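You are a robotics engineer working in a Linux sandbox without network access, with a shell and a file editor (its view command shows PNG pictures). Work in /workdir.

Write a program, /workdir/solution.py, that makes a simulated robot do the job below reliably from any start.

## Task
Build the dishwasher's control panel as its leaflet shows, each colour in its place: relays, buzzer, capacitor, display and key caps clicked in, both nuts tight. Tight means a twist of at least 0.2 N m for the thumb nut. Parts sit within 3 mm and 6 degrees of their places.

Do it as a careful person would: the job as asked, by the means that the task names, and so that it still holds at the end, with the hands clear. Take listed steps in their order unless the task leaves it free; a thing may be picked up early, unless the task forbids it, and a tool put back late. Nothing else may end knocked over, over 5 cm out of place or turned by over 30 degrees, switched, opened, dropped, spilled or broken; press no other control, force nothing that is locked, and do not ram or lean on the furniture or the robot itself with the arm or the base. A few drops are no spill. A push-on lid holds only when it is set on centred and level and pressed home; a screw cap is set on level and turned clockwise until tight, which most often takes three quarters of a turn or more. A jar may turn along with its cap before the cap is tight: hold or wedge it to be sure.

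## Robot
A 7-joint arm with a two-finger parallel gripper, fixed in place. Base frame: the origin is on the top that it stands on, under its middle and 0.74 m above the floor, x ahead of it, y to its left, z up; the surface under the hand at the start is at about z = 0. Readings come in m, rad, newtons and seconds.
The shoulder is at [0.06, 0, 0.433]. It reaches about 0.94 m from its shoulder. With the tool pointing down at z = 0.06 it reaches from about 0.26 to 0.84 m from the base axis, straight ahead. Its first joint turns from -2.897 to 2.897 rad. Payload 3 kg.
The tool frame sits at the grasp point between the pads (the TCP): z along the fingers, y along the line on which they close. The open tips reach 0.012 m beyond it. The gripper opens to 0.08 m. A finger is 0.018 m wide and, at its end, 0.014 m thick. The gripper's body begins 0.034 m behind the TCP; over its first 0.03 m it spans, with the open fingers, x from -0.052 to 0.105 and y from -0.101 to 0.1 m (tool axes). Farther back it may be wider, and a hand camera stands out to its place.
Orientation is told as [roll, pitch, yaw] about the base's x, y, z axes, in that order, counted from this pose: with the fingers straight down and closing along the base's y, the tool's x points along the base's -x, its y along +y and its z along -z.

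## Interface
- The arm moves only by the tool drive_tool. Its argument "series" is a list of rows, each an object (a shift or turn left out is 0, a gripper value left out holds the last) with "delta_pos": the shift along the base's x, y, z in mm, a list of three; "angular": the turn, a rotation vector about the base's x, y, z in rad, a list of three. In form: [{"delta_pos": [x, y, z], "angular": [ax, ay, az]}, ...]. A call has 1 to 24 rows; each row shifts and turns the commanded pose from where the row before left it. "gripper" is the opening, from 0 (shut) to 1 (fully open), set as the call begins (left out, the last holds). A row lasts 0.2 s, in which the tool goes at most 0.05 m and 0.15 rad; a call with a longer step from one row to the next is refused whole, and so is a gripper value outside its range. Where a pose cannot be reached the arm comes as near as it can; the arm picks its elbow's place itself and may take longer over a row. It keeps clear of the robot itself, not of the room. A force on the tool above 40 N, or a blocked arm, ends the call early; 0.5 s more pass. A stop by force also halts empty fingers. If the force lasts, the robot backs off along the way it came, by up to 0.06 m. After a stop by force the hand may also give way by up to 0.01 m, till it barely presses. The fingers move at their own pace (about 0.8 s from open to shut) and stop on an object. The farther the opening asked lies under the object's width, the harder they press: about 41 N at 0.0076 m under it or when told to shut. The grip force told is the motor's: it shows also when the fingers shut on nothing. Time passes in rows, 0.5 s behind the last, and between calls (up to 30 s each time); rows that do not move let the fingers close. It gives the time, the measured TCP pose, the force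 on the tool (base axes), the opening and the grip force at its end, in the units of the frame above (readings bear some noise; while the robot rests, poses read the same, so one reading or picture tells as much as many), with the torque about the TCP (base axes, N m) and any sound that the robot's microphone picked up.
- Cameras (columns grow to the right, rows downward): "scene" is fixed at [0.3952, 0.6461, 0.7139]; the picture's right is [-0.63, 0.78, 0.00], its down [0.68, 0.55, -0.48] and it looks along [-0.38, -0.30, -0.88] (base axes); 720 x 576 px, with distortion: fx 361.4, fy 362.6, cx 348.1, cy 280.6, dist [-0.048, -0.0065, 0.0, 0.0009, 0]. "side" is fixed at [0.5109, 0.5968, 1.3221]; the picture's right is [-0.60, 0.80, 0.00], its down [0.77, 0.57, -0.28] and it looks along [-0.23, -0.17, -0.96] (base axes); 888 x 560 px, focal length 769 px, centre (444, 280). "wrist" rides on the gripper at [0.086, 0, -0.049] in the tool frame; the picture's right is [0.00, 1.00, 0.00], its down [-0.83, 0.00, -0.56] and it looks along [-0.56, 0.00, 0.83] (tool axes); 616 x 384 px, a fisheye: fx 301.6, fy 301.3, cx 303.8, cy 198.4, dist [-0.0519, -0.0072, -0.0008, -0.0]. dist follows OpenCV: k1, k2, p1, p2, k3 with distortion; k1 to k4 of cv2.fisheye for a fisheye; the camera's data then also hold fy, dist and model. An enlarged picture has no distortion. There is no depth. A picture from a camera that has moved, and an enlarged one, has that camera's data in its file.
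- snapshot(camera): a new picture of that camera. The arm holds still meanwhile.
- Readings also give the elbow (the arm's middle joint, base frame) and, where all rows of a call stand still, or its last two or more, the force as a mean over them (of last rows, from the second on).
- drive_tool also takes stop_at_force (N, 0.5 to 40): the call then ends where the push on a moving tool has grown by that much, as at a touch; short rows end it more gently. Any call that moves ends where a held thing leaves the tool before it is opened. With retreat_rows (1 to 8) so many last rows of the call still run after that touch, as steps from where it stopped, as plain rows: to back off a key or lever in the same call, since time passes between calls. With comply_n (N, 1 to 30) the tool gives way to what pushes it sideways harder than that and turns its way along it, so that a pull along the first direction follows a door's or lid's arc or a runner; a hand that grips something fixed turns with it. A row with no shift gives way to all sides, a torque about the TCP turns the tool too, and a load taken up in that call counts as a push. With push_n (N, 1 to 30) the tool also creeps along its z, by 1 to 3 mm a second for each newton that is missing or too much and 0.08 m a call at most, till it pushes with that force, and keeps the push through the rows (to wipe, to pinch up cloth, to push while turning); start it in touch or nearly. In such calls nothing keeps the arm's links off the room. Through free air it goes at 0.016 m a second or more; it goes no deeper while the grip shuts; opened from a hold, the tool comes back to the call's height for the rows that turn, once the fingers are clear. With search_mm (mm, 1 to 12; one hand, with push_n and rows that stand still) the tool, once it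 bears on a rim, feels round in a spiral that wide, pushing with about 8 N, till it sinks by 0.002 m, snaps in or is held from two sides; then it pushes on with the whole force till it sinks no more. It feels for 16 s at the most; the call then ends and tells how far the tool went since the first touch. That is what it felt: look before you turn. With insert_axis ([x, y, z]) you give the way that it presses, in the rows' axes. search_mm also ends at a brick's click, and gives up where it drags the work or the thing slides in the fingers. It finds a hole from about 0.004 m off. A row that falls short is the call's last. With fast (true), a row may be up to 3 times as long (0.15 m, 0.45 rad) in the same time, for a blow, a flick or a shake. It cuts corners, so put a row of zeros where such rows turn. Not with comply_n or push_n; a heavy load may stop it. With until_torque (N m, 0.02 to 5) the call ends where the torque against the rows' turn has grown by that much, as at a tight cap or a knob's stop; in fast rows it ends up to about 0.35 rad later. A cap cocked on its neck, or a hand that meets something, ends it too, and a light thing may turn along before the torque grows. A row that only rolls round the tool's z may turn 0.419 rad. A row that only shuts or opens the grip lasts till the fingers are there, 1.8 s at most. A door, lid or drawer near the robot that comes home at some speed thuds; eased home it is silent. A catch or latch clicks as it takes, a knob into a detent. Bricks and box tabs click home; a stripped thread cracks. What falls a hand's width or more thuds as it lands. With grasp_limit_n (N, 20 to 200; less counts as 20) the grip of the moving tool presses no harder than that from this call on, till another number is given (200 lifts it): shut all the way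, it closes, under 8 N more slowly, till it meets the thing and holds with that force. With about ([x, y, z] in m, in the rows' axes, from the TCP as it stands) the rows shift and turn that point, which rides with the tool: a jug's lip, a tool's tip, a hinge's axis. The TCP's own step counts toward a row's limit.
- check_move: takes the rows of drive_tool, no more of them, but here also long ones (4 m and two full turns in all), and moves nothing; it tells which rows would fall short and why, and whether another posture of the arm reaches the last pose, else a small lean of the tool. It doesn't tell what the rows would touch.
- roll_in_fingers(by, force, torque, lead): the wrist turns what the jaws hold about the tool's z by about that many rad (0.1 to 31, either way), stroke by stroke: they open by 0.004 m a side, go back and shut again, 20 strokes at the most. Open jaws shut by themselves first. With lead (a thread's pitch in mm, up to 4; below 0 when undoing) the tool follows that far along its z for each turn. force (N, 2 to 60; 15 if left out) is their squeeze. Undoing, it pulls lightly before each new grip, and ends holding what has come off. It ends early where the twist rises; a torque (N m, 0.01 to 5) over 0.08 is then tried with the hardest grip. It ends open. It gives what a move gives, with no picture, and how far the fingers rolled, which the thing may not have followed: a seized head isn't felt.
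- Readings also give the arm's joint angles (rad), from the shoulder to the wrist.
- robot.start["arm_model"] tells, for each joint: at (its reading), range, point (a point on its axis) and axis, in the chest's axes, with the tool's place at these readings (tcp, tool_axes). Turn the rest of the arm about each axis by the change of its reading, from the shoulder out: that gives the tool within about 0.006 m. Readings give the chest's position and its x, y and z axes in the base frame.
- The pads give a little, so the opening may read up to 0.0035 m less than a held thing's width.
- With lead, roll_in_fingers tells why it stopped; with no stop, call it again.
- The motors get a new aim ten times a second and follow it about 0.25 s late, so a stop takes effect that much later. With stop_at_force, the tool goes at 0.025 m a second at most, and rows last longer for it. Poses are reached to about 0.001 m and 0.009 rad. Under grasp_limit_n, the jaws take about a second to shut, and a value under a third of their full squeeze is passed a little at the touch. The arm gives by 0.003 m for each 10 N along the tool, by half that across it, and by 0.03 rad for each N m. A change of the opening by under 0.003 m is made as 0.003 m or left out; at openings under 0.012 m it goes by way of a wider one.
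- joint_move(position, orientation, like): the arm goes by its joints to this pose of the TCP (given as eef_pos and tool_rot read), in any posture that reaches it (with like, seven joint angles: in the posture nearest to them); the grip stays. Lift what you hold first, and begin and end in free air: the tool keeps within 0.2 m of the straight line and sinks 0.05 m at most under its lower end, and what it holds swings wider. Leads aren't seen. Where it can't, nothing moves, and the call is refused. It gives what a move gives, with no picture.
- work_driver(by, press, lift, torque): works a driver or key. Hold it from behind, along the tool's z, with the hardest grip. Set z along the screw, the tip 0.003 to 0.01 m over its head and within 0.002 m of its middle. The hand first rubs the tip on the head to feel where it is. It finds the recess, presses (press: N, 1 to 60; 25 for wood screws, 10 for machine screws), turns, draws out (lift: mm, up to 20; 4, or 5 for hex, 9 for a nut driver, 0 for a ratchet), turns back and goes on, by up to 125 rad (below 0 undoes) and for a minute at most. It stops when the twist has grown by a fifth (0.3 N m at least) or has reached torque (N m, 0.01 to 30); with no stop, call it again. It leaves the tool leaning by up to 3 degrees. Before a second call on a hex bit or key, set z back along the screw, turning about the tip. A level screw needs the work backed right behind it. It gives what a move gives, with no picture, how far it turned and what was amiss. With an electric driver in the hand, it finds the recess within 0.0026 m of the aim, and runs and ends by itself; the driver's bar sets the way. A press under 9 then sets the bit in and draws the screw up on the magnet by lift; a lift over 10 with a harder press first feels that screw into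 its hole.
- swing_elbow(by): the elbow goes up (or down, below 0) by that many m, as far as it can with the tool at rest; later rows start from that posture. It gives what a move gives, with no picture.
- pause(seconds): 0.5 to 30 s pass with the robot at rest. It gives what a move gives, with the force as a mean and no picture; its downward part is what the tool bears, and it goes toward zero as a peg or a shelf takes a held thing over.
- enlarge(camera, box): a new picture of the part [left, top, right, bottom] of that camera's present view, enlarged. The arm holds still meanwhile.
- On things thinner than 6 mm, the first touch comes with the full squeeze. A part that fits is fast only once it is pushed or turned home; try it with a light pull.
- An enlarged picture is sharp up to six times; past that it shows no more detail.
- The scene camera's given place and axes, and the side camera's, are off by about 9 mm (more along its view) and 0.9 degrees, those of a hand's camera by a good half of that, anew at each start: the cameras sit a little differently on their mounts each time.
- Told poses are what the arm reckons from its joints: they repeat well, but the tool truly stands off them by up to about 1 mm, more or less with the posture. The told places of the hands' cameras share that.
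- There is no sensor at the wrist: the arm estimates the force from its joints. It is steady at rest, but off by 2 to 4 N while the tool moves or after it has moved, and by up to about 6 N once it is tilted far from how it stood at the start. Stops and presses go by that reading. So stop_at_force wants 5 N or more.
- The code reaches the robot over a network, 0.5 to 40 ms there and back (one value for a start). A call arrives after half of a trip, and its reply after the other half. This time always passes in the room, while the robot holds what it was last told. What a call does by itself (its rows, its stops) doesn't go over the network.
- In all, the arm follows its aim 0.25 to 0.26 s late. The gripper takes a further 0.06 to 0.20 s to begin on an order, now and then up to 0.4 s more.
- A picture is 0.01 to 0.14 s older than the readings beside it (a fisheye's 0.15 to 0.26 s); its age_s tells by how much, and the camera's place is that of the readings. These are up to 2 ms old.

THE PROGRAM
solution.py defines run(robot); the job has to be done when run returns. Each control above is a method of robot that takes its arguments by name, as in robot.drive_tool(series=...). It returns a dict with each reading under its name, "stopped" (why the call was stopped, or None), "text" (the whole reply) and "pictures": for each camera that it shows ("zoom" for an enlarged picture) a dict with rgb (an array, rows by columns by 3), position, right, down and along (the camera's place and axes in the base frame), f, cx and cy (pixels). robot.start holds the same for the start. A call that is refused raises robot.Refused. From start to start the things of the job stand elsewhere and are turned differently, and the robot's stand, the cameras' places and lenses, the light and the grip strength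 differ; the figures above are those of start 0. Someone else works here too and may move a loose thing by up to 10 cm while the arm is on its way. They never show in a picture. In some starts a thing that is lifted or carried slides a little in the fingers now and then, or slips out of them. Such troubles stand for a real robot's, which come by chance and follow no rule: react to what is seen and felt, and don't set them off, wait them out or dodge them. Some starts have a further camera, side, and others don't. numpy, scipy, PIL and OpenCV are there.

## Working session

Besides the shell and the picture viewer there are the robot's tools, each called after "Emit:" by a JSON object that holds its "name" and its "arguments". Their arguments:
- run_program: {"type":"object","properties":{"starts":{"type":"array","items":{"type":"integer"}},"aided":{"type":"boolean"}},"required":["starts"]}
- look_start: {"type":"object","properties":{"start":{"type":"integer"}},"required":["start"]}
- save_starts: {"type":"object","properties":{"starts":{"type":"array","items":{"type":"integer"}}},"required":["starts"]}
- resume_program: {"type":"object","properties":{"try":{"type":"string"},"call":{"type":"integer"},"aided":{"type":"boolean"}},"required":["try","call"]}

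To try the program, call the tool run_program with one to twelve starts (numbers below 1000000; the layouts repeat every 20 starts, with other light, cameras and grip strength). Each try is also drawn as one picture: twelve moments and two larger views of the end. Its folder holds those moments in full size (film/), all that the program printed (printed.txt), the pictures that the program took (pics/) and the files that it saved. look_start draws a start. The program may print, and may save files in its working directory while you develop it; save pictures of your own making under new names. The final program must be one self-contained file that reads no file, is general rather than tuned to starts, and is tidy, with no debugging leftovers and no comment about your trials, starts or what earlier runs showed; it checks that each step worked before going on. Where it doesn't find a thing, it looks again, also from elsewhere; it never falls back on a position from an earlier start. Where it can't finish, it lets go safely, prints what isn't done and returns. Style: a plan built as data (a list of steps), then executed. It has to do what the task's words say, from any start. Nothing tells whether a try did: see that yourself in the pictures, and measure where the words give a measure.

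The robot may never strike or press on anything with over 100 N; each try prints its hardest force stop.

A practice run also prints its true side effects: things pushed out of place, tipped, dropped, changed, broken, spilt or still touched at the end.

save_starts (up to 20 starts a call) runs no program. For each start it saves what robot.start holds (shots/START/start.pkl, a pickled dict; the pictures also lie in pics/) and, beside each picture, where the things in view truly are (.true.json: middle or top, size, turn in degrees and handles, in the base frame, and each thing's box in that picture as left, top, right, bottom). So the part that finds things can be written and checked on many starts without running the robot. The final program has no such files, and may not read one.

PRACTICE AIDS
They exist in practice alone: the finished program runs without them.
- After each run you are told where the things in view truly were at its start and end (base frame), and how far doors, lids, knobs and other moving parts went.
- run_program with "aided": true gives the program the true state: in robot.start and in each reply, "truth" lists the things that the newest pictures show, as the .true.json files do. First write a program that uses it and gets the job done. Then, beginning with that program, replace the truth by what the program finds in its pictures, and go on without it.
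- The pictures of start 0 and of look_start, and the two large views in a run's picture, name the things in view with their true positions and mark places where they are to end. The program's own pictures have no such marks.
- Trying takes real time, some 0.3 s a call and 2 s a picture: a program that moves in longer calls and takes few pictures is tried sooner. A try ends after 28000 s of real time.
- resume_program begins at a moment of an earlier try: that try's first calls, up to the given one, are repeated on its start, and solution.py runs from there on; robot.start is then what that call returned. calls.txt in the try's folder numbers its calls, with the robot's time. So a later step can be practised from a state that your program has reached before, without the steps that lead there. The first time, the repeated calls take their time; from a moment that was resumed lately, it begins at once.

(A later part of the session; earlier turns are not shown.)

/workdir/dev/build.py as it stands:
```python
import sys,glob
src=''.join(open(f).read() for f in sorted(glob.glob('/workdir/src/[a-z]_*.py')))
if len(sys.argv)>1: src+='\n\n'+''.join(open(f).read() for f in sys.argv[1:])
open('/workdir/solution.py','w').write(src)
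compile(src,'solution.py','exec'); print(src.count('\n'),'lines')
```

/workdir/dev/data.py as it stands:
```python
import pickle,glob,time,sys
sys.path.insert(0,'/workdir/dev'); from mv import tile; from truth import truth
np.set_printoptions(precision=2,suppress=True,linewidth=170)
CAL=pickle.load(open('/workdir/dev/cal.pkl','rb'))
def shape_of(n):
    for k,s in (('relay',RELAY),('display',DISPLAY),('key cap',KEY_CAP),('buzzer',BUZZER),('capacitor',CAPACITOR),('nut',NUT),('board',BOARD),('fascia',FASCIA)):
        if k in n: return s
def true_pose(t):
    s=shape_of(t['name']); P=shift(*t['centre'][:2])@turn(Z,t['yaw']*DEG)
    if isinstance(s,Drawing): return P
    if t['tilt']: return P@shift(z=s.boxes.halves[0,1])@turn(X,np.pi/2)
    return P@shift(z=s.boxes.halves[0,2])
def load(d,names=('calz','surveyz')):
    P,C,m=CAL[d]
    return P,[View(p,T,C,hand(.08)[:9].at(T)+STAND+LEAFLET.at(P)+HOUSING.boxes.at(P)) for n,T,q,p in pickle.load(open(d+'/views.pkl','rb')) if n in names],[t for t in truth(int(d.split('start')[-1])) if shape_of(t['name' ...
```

View /workdir/pics/m1.png

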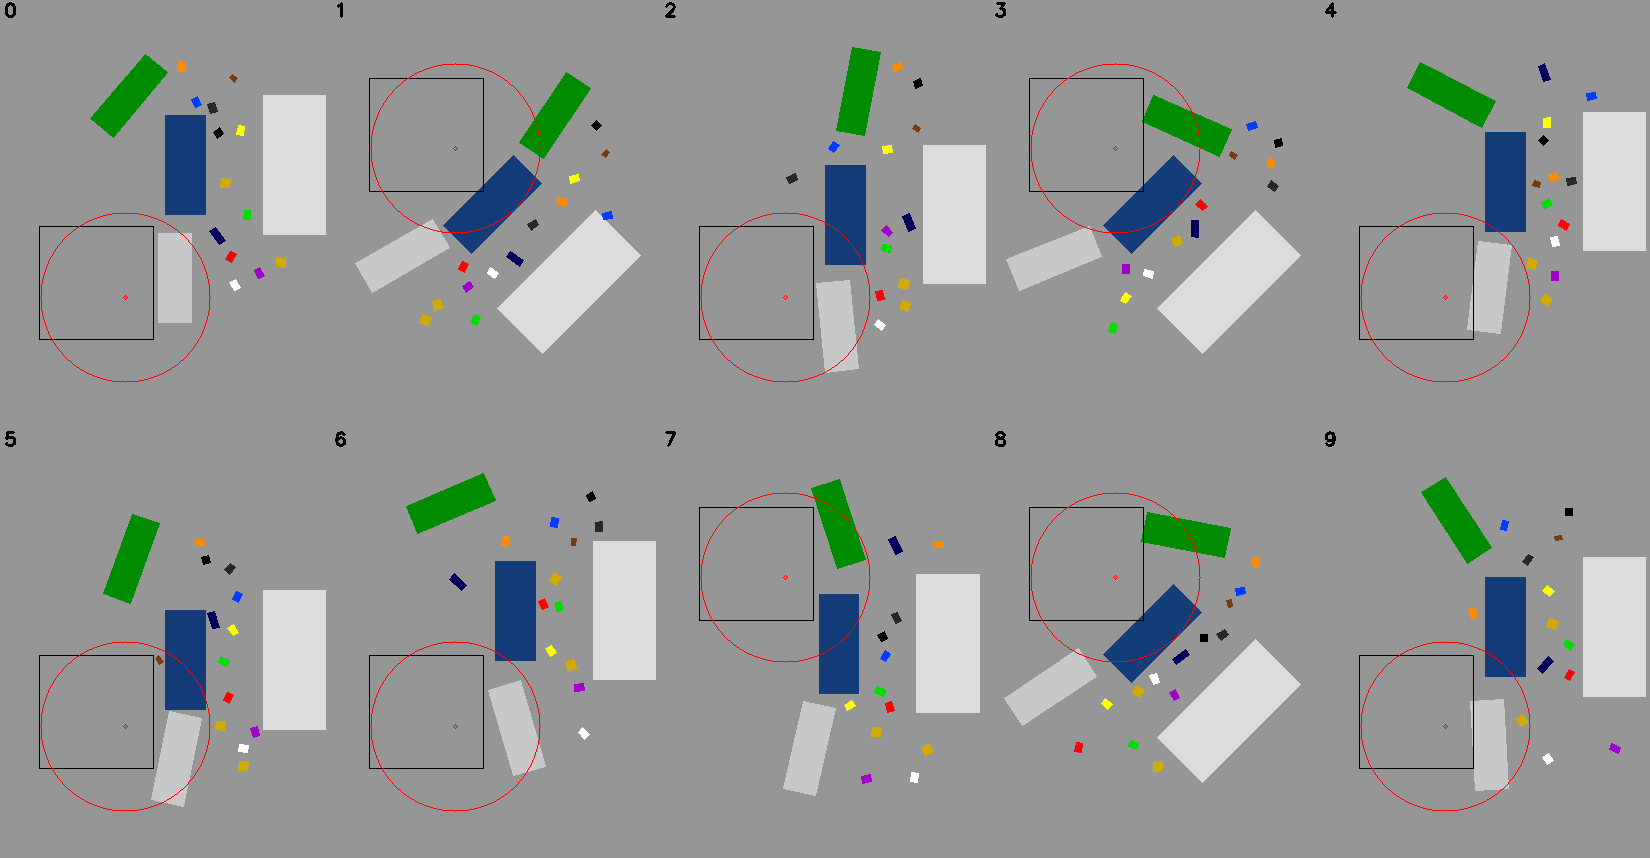

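View /workdir/pics/m2.png

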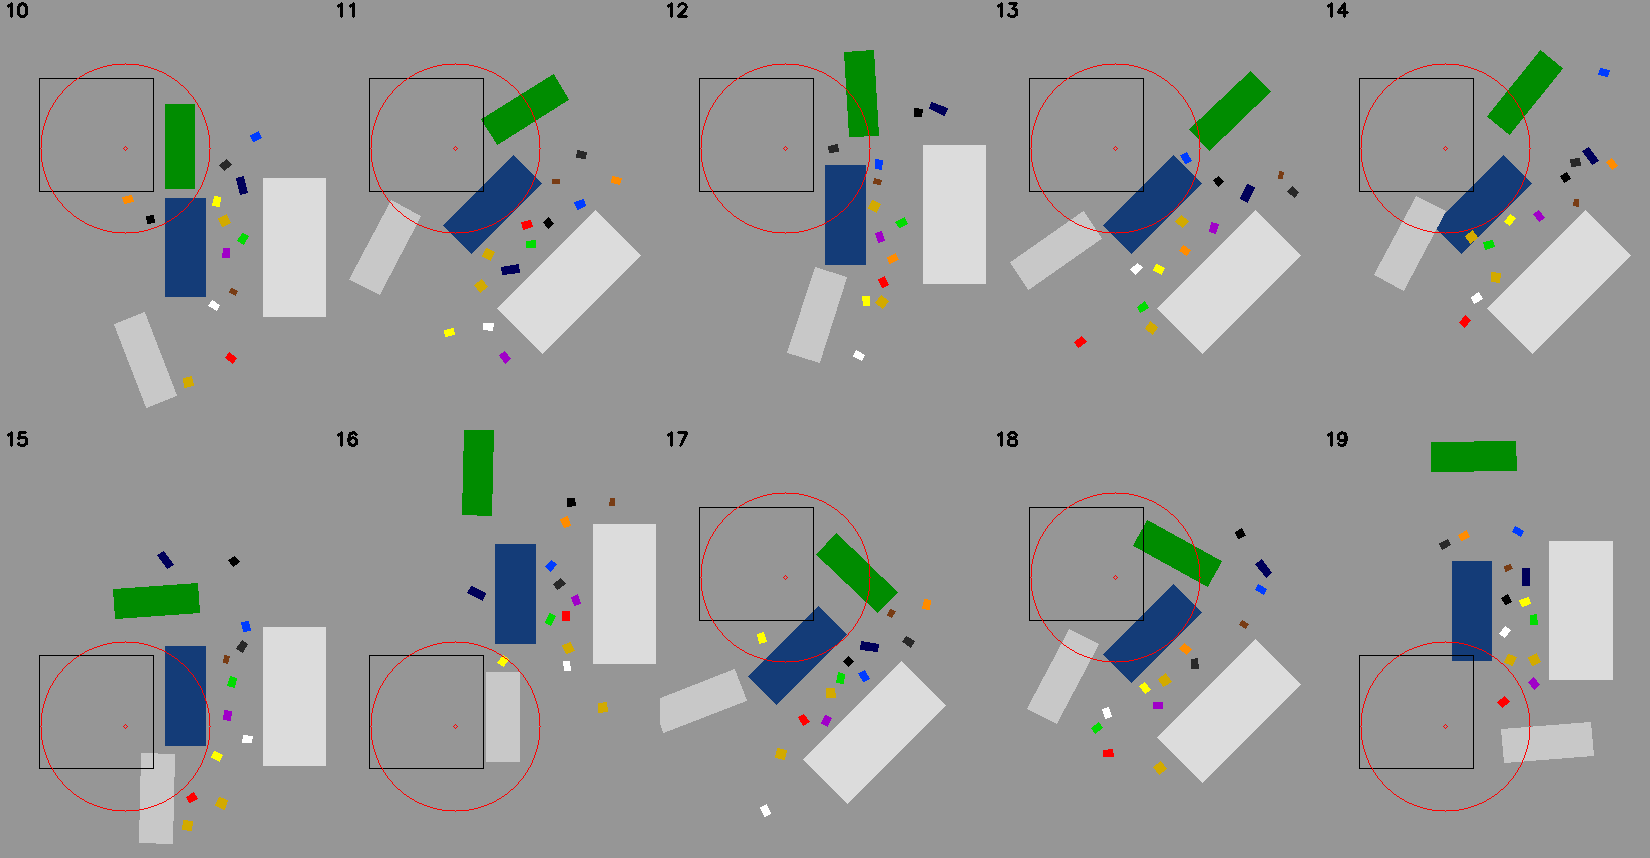

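```bash
cd /workdir && ls runs/00[5-9]_start0/*.pkl runs/01[0-2]_start0/*.pkl 2>/dev/null | tr '\n' ' '; ls runs/00[5-9]_start0/pics | tr '\n' ' ' | cut -c1-1500; cat dev/mont.py
```

```text
runs/005_start0/board0.pkl runs/005_start0/board0_0.pkl runs/005_start0/board0_1.pkl runs/005_start0/board0_2.pkl runs/005_start0/board1.pkl runs/005_start0/board1_0.pkl runs/005_start0/board1_1.pkl runs/005_start0/board1_2.pkl runs/005_start0/board2.pkl runs/005_start0/board2_0.pkl runs/005_start0/board2_1.pkl runs/005_start0/board2_2.pkl runs/005_start0/hous0.pkl runs/005_start0/hous0_0.pkl runs/005_start0/hous0_1.pkl runs/005_start0/hous0_2.pkl runs/005_start0/hous1.pkl runs/006_start0/buz0.pkl runs/006_start0/cap0.pkl runs/006_start0/cap1.pkl runs/006_start0/cap2.pkl runs/006_start0/disp0.pkl runs/006_start0/fas0.pkl runs/006_start0/fas0_0.pkl runs/006_start0/fas0_1.pkl runs/006_start0/fas0_2.pkl runs/006_start0/fas1.pkl runs/006_start0/fas1z.pkl runs/006_start0/fas2.pkl runs/006_start0/fas2_s.pkl runs/006_start0/fas2z.pkl runs/006_start0/fas_s.pkl runs/006_start0/hand0.pkl runs/006_start0/hand1.pkl runs/006_start0/nut0.pkl runs/006_start0/red0.pkl runs/006_start0/relay0.pkl runs/006_start0/relay1.pkl runs/006_start0/yel0.pkl runs/006_start0/yel1.pkl runs/006_start0/yel2.pkl runs/007_start0/h0.pkl runs/007_start0/h0_0.pkl runs/007_start0/h0_1.pkl runs/007_start0/h0_2.pkl runs/007_start0/h0_3.pkl runs/007_start0/h1.pkl runs/007_start0/h1_0.pkl runs/007_start0/h1_1.pkl runs/007_start0/h1_2.pkl runs/007_start0/h1_3.pkl runs/007_start0/h2.pkl runs/007_start0/h2_0.pkl runs/007_start0/h2_1.pkl runs/007_start0/h2_2.pkl runs/007_start0/h2_3.pkl runs/007_start0/h3.pkl runs/007_start0/h3_0.pkl runs/007_start0/h3_1.pkl runs/007_start0/h3_2.pkl runs/007_start0/h3_3.pkl runs/007_start0/h4.pkl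 runs/007_start0/h4_0.pkl runs/007_start0/h4_1.pkl runs/007_start0/h4_2.pkl runs/007_start0/h4_3.pkl runs/007_start0/h5.pkl runs/007_start0/h5_0.pkl runs/007_start0/h5_1.pkl runs/007_start0/h5_2.pkl runs/007_start0/h5_3.pkl runs/007_start0/h6.pkl runs/007_start0/h6_0.pkl runs/007_start0/h6_1.pkl runs/007_start0/h6_2.pkl runs/007_start0/h6_3.pkl runs/007_start0/h7.pkl runs/007_start0/h7_0.pkl runs/007_start0/h7_1.pkl runs/007_start0/h7_2.pkl runs/007_start0/h7_3.pkl runs/007_start0/h8.pkl runs/007_start0/h8_0.pkl runs/007_start0/h8_1.pkl runs/007_start0/h8_2.pkl runs/007_start0/h8_3.pkl runs/007_start0/hs0.pkl runs/007_start0/hs1.pkl runs/007_start0/hs2.pkl runs/007_start0/hs3.pkl runs/007_start0/hs4.pkl runs/007_start0/hs5.pkl runs/007_start0/hs6.pkl runs/007_start0/hs7.pkl runs/007_start0/hs8.pkl runs/007_start0/yA.pkl runs/007_start0/yB.pkl runs/010_start0/b_in.pkl runs/010_start0/bla.pkl runs/010_start0/blu.pkl runs/010_start0/inb.pkl runs/010_start0/inbz.pkl runs/010_start0/ora.pkl runs/010_start0/r_in.pkl runs/011_start0/p0.pkl runs/011_start0/p1.pkl runs/011_start0/p2.pkl runs/011_start0/p3.pkl runs/011_start0/p4.pkl runs/011_start0/p5.pkl runs/005_start0/pics: 000_scene.json 000_scene.png 000_side.json 000_side.png 000_wrist.json 000_wrist.png 002_zoom.json 002_zoom.png 003_zoom.json 003_zoom.png 004_zoom.json 004_zoom.png 005_zoom.json 005_zoom.png 008_zoom.json 008_zoom.png 009_zoom.json 009_zoom.png 010_zoom.json 010_zoom.png 011_zoom.json 011_zoom.png 015_zoom.json 015_zoom.png 016_zoom.json 016_zoom.png 017_zoom.json 017_zoom.png 018_zoom.json 018_zoom.png 020_zoom.json 020_zoom.png 021_zoom.json 021_zoom.png 022_zoom.json 022_zoom.png 023_zoom.json 023_zoom.png 026_zoom.json 026_zoom.png  runs/006_start0/pics: 000_scene.json 000_scene.png 000_side.json 000_side.png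 000_wrist.json 000_wrist.png 001_zoom.json 001_zoom.png 003_zoom.json 003_zoom.png 006_zoom.json 006_zoom.png 008_zoom.json 008_zoom.png 010_zoom.json 010_zoom.png 013_zoom.json 013_zoom.png 015_zoom.json 015_zoom.png 017_zoom.json 017_zoom.png 020_zoom.json 020_zoom.png 022_zoom.json 022_zoom.png 025_zoom.json 025_zoom.png 027_zoom.json 027_zoom.png 029_zoom.json 029_zoom.png 034_zoom.json 034_zoom.png 035_wrist.json 035_wrist.png 036_zoom.json 036_zoom.png 037_zoom.json 037_zoom.png 038_zoom.json 038_zoom.png 040_zoom.json 040_zoom.png 041_zoom.json 041_zoom.png 043_zoom.json 043_zoom.png 044_zoom.json 044_zoom.png 045_wrist.json 045_wrist.png 046_zoom.json 046_zoom.png  runs/007_start0/pics: 000_scene.json 000_scene.png 000_side.json 000_side.png 000_wrist.json 000_wrist.png 003_zoom.json 003_zoom.png 009_zoom.json 009_zoom.png 015_zoom.jso
import sys,pickle,cv2,numpy as np,glob
def mont(fs,out,cols=3,size=616):
    ims=[]
    for f in fs:
        im=pickle.load(open(f,'rb'))['rgb'][:,:,::-1].copy() if f.endswith('pkl') else cv2.imread(f)
        s=size/max(im.shape[:2]); im=cv2.resize(im,None,fx=s,fy=s,interpolation=cv2.INTER_AREA if s<1 else cv2.INTER_CUBIC)
        cv2.putText(im,f.split('/')[-1],(4,14),0,0.5,(0,255,255),1)
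        ims.append(im)
    H=max(i.shape[0] for i in ims); W=max(i.shape[1] for i in ims)
    rows=-(-len(ims)//cols); o=np.zeros((rows*H,min(cols,len(ims))*W,3),np.uint8)
    for k,i in enumerate(ims): o[k//cols*H:k//cols*H+i.shape[0],k%cols*W:k%cols*W+i.shape[1]]=i
    cv2.imwrite(out,o)
if __name__=='__main__':
    mont(sys.argv[4:],sys.argv[1],int(sys.argv[2]),int(sys.argv[3]))
```

```bash
cd /workdir && R=runs/006_start0; python3 dev/mont.py pics/m1.png 4 380 $R/disp0.pkl $R/relay0.pkl $R/relay1.pkl $R/buz0.pkl $R/cap0.pkl $R/cap1.pkl $R/nut0.pkl runs/010_start0/r_in.pkl; python3 -c "
import pickle;p=pickle.load(open('$R/disp0.pkl','rb'));print({k:v for k,v in p.items() if k!='rgb'})"
```

```text
{'position': array([0.3374, 0.0616, 0.1936]), 'right': array([-1.    , -0.0035,  0.0044]), 'down': array([-3.000e-04,  8.280e-01,  5.607e-01]), 'along': array([-0.0056,  0.5607, -0.828 ]), 'f': 1815.0, 'cx': 312.9, 'cy': 310.4, 'age_s': 0.217, 'tcp': array([0.3372, 0.1471, 0.1441]), 'R': array([[ 0.00420365, -0.99998669, -0.00299156],
       [-0.99998916, -0.00419764, -0.00201258],
       [ 0.002     ,  0.00299999, -0.9999935 ]]), 'truth': [{'name': 'circuit board', 'centre': [0.071, 0.61, 0.012], 'size': [0.256, 0.088, 0.024], 'yaw': -130.0, 'tilt': 0, 'foot_top_z': [0.0, 0.024]}, {'name': 'panel fascia', 'centre': [0.211, 0.058, 0.021], 'size': [0.27, 0.1, 0.041], 'yaw': -90.0, 'tilt': 0, 'foot_top_z': [0.0, 0.041]}, {'name': 'black relay', 'centre': [0.324, 0.573, 0.011], 'size': [0.02, 0.028, 0.021], 'yaw': 19.0, 'tilt': 0, 'foot_top_z': [0.0, 0.021]}, {'name': 'blue relay', 'centre': [0.275, 0.591, 0.011], 'size': [0.02, 0.028, 0.021], 'yaw': 25.0, 'tilt': 0, 'foot_top_z': [0.0, 0.021]}, {'name': 'orange relay', 'centre': [0.231, 0.698, 0.011], 'size': [0.02, 0.028,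 0.021], 'yaw': -1.0, 'tilt': 0, 'foot_top_z': [0.0, 0.021]}, {'name': 'display module', 'centre': [0.338, 0.185, 0.012], 'size': [0.05, 0.022, 0.024], 'yaw': -53.0, 'tilt': 0, 'foot_top_z': [0.0, 0.024]}, {'name': 'round buzzer', 'centre': [0.341, 0.497, 0.008], 'size': [0.022, 0.022, 0.016], 'yaw': -146.0, 'tilt': 0, 'foot_top_z': [0.0, 0.016]}, {'name': 'brown capacitor', 'centre': [0.388, 0.663, 0.007], 'size': [0.014, 0.014, 0.021], 'yaw': -128.0, 'tilt': 90, 'foot_top_z': [0.0, 0.014]}, {'name': 'red key cap', 'centre': [0.38, 0.121, 0.008], 'size': [0.02, 0.016, 0.028], 'yaw': 151.0, 'tilt': 90, 'foot_top_z': [0.0, 0.016]}, {'name': 'white key cap', 'centre': [0.392, 0.037, 0.008], 'size': [0.02, 0.016, 0.028], 'yaw': -149.0, 'tilt': 90, 'foot_top_z': [0.0, 0.016]}, {'name': 'yellow key cap', 'centre': [0.41, 0.505, 0.008], 'size': [0.02, 0.016, 0.028], 'yaw': -8.0, 'tilt': 90, 'foot_top_z': [0.0, 0.016]}, {'name': 'purple key cap', 'centre': [0.465, 0.072, 0.008], 'size': [0.02, 0.016, 0.028], 'yaw': -154.0, 'tilt': 90, 'foot_top_z': [0.0, 0.016]}, {'name': 'green key cap', 'centre': [0.429, 0.248, 0.008], 'size': [0.02, 0.016, 0.028], 'yaw': 176.0, 'tilt': 90, 'foot_top_z': [0.0, 0.016]}, {'name': 'thumb nut', 'centre': [0.363, 0.345, 0.008], 'size': [0.027, 0.027, 0.015], 'yaw': 86.0, 'tilt': 0, 'foot_top_z': [0.0, 0.015]}, {'name': 'thumb nut', 'centre': [0.532, 0.105, 0.008], 'size': [0.027, 0.027, 0.015], 'yaw': 177.0, 'tilt': 0, 'foot_top_z': [0.0, 0.015]}, {'name': 'panel leaflet', 'centre': [0.572, 0.4, 0.133], 'size': [0.42, 0.193, 0.265], 'yaw': -90.0, 'tilt': 0, 'foot_top_z': [0.0, 0.265]}]}
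```

View /workdir/pics/m1.png

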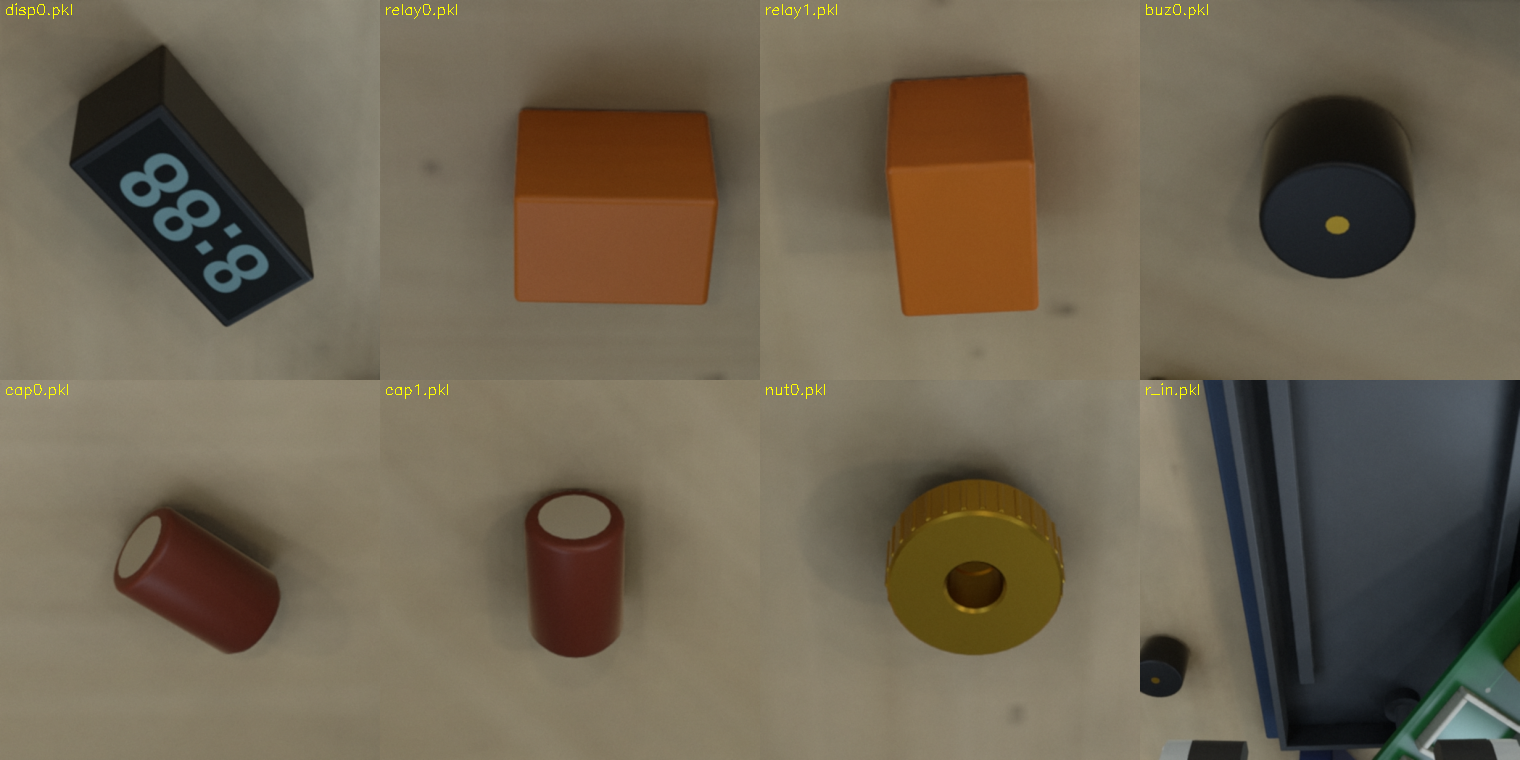

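```bash
cd /workdir && cat > dev/t5.py <<'E'
import pickle
p=pickle.load(open('/workdir/runs/006_start0/disp0.pkl','rb'))
s=616/380
src=np.float32([[70,163],[162,105],[313,277],[226,325]])*s
# corners: left-top in the picture is the display's right end
dst=np.float32([[500,0],[500,220],[0,220],[0,0]])
im=cv2.warpPerspective(p['rgb'],cv2.getPerspectiveTransform(src,dst),(500,220))
im=cv2.resize(im,None,fx=2,fy=2)
for x in range(0,1001,100): cv2.line(im,(x,0),(x,440),(255,0,0),1)
for y in range(20,440,100): cv2.line(im,(0,y),(1000,y),(255,0,0),1)
cv2.imwrite('/workdir/pics/m1.png',im[:,:,::-1])
E
python3 dev/build.py dev/t5.py && python3 solution.py; cat dev/t4.py | head -40
```

```text
752 lines
exec(open('/workdir/solution.py').read()+open('/workdir/dev/data.py').read())
S={}
for d in CAL:
    P,V,T=load(d); tabs=[]
    for v in V:
        sh=shades(v.image); px=np.stack(np.meshgrid(np.arange(4,616,8),np.arange(4,616,8)),-1).reshape(-1,2); g=v.ground(px); ok=v.sees(g)
        tab=np.median(sh[px[ok,1],px[ok,0]],0); tabs.append(tab)
        S.setdefault('table',[]).append(sh[px[ok,1],px[ok,0]][::20]-tab)
        for t in T:
            s=shape_of(t['name']); p=true_pose(t)
            if isinstance(s,Drawing):
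                pts=carry(p,np.random.uniform([-.12,-.04,0],[.12,.04,0],(300,3))+[0,0,.027 if s is FASCIA else .0025]); pts=pts[v.sees(pts)]
                if len(pts)>50: S.setdefault(t['name'],[]).append(sample(sh,v.project(pts)[None])[0]-tab)
                continue
            if v.sees(carry(p,s.hull)).mean()<1: continue
            m=s.cover(v,p,-2.5)
            if m.sum()>5: S.setdefault(t['name'],[]).append(sh[m]-tab)
    print(d[-8:],np.mean(tabs,0),np.std(tabs,0))
im=np.full((800,1600,3),255,np.uint8)
col={'cir':(0,110,0),'pan':(200,200,200),'bla':(40,40,40),'blu':(255,60,0),'ora':(0,140,255),'dis':(200,200,0),'rou':(100,0,100),'bro':(20,60,120),'red':(0,0,255),'whi':(150,150,150),'yel':(0,230,230),'pur':(200,0,160),'gre':(0,220,0),'thu':(0,150,170),'tab':(160,190,255)}
for n,L in S.items():
    M=np.array([np.median(a,0) for a in L]); print(f'{n:16}',len(L),np.percentile(M,3,0),np.median(M,0),np.percentile(M,97,0))
    A=np.vstack(L); A=A[np.random.choice(len(A),1500)]
    for a in A:
        cv2.circle(im,(int(300+a[1]*250),int(400-a[2]*250)),1,col[n[:3]],-1); cv2.circle(im,(int(1250+a[0]*200),int(400-a[2]*250)),1,col[n[:3]],-1)
cv2.imwrite('/workdir/pics/m1.png',im)
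```

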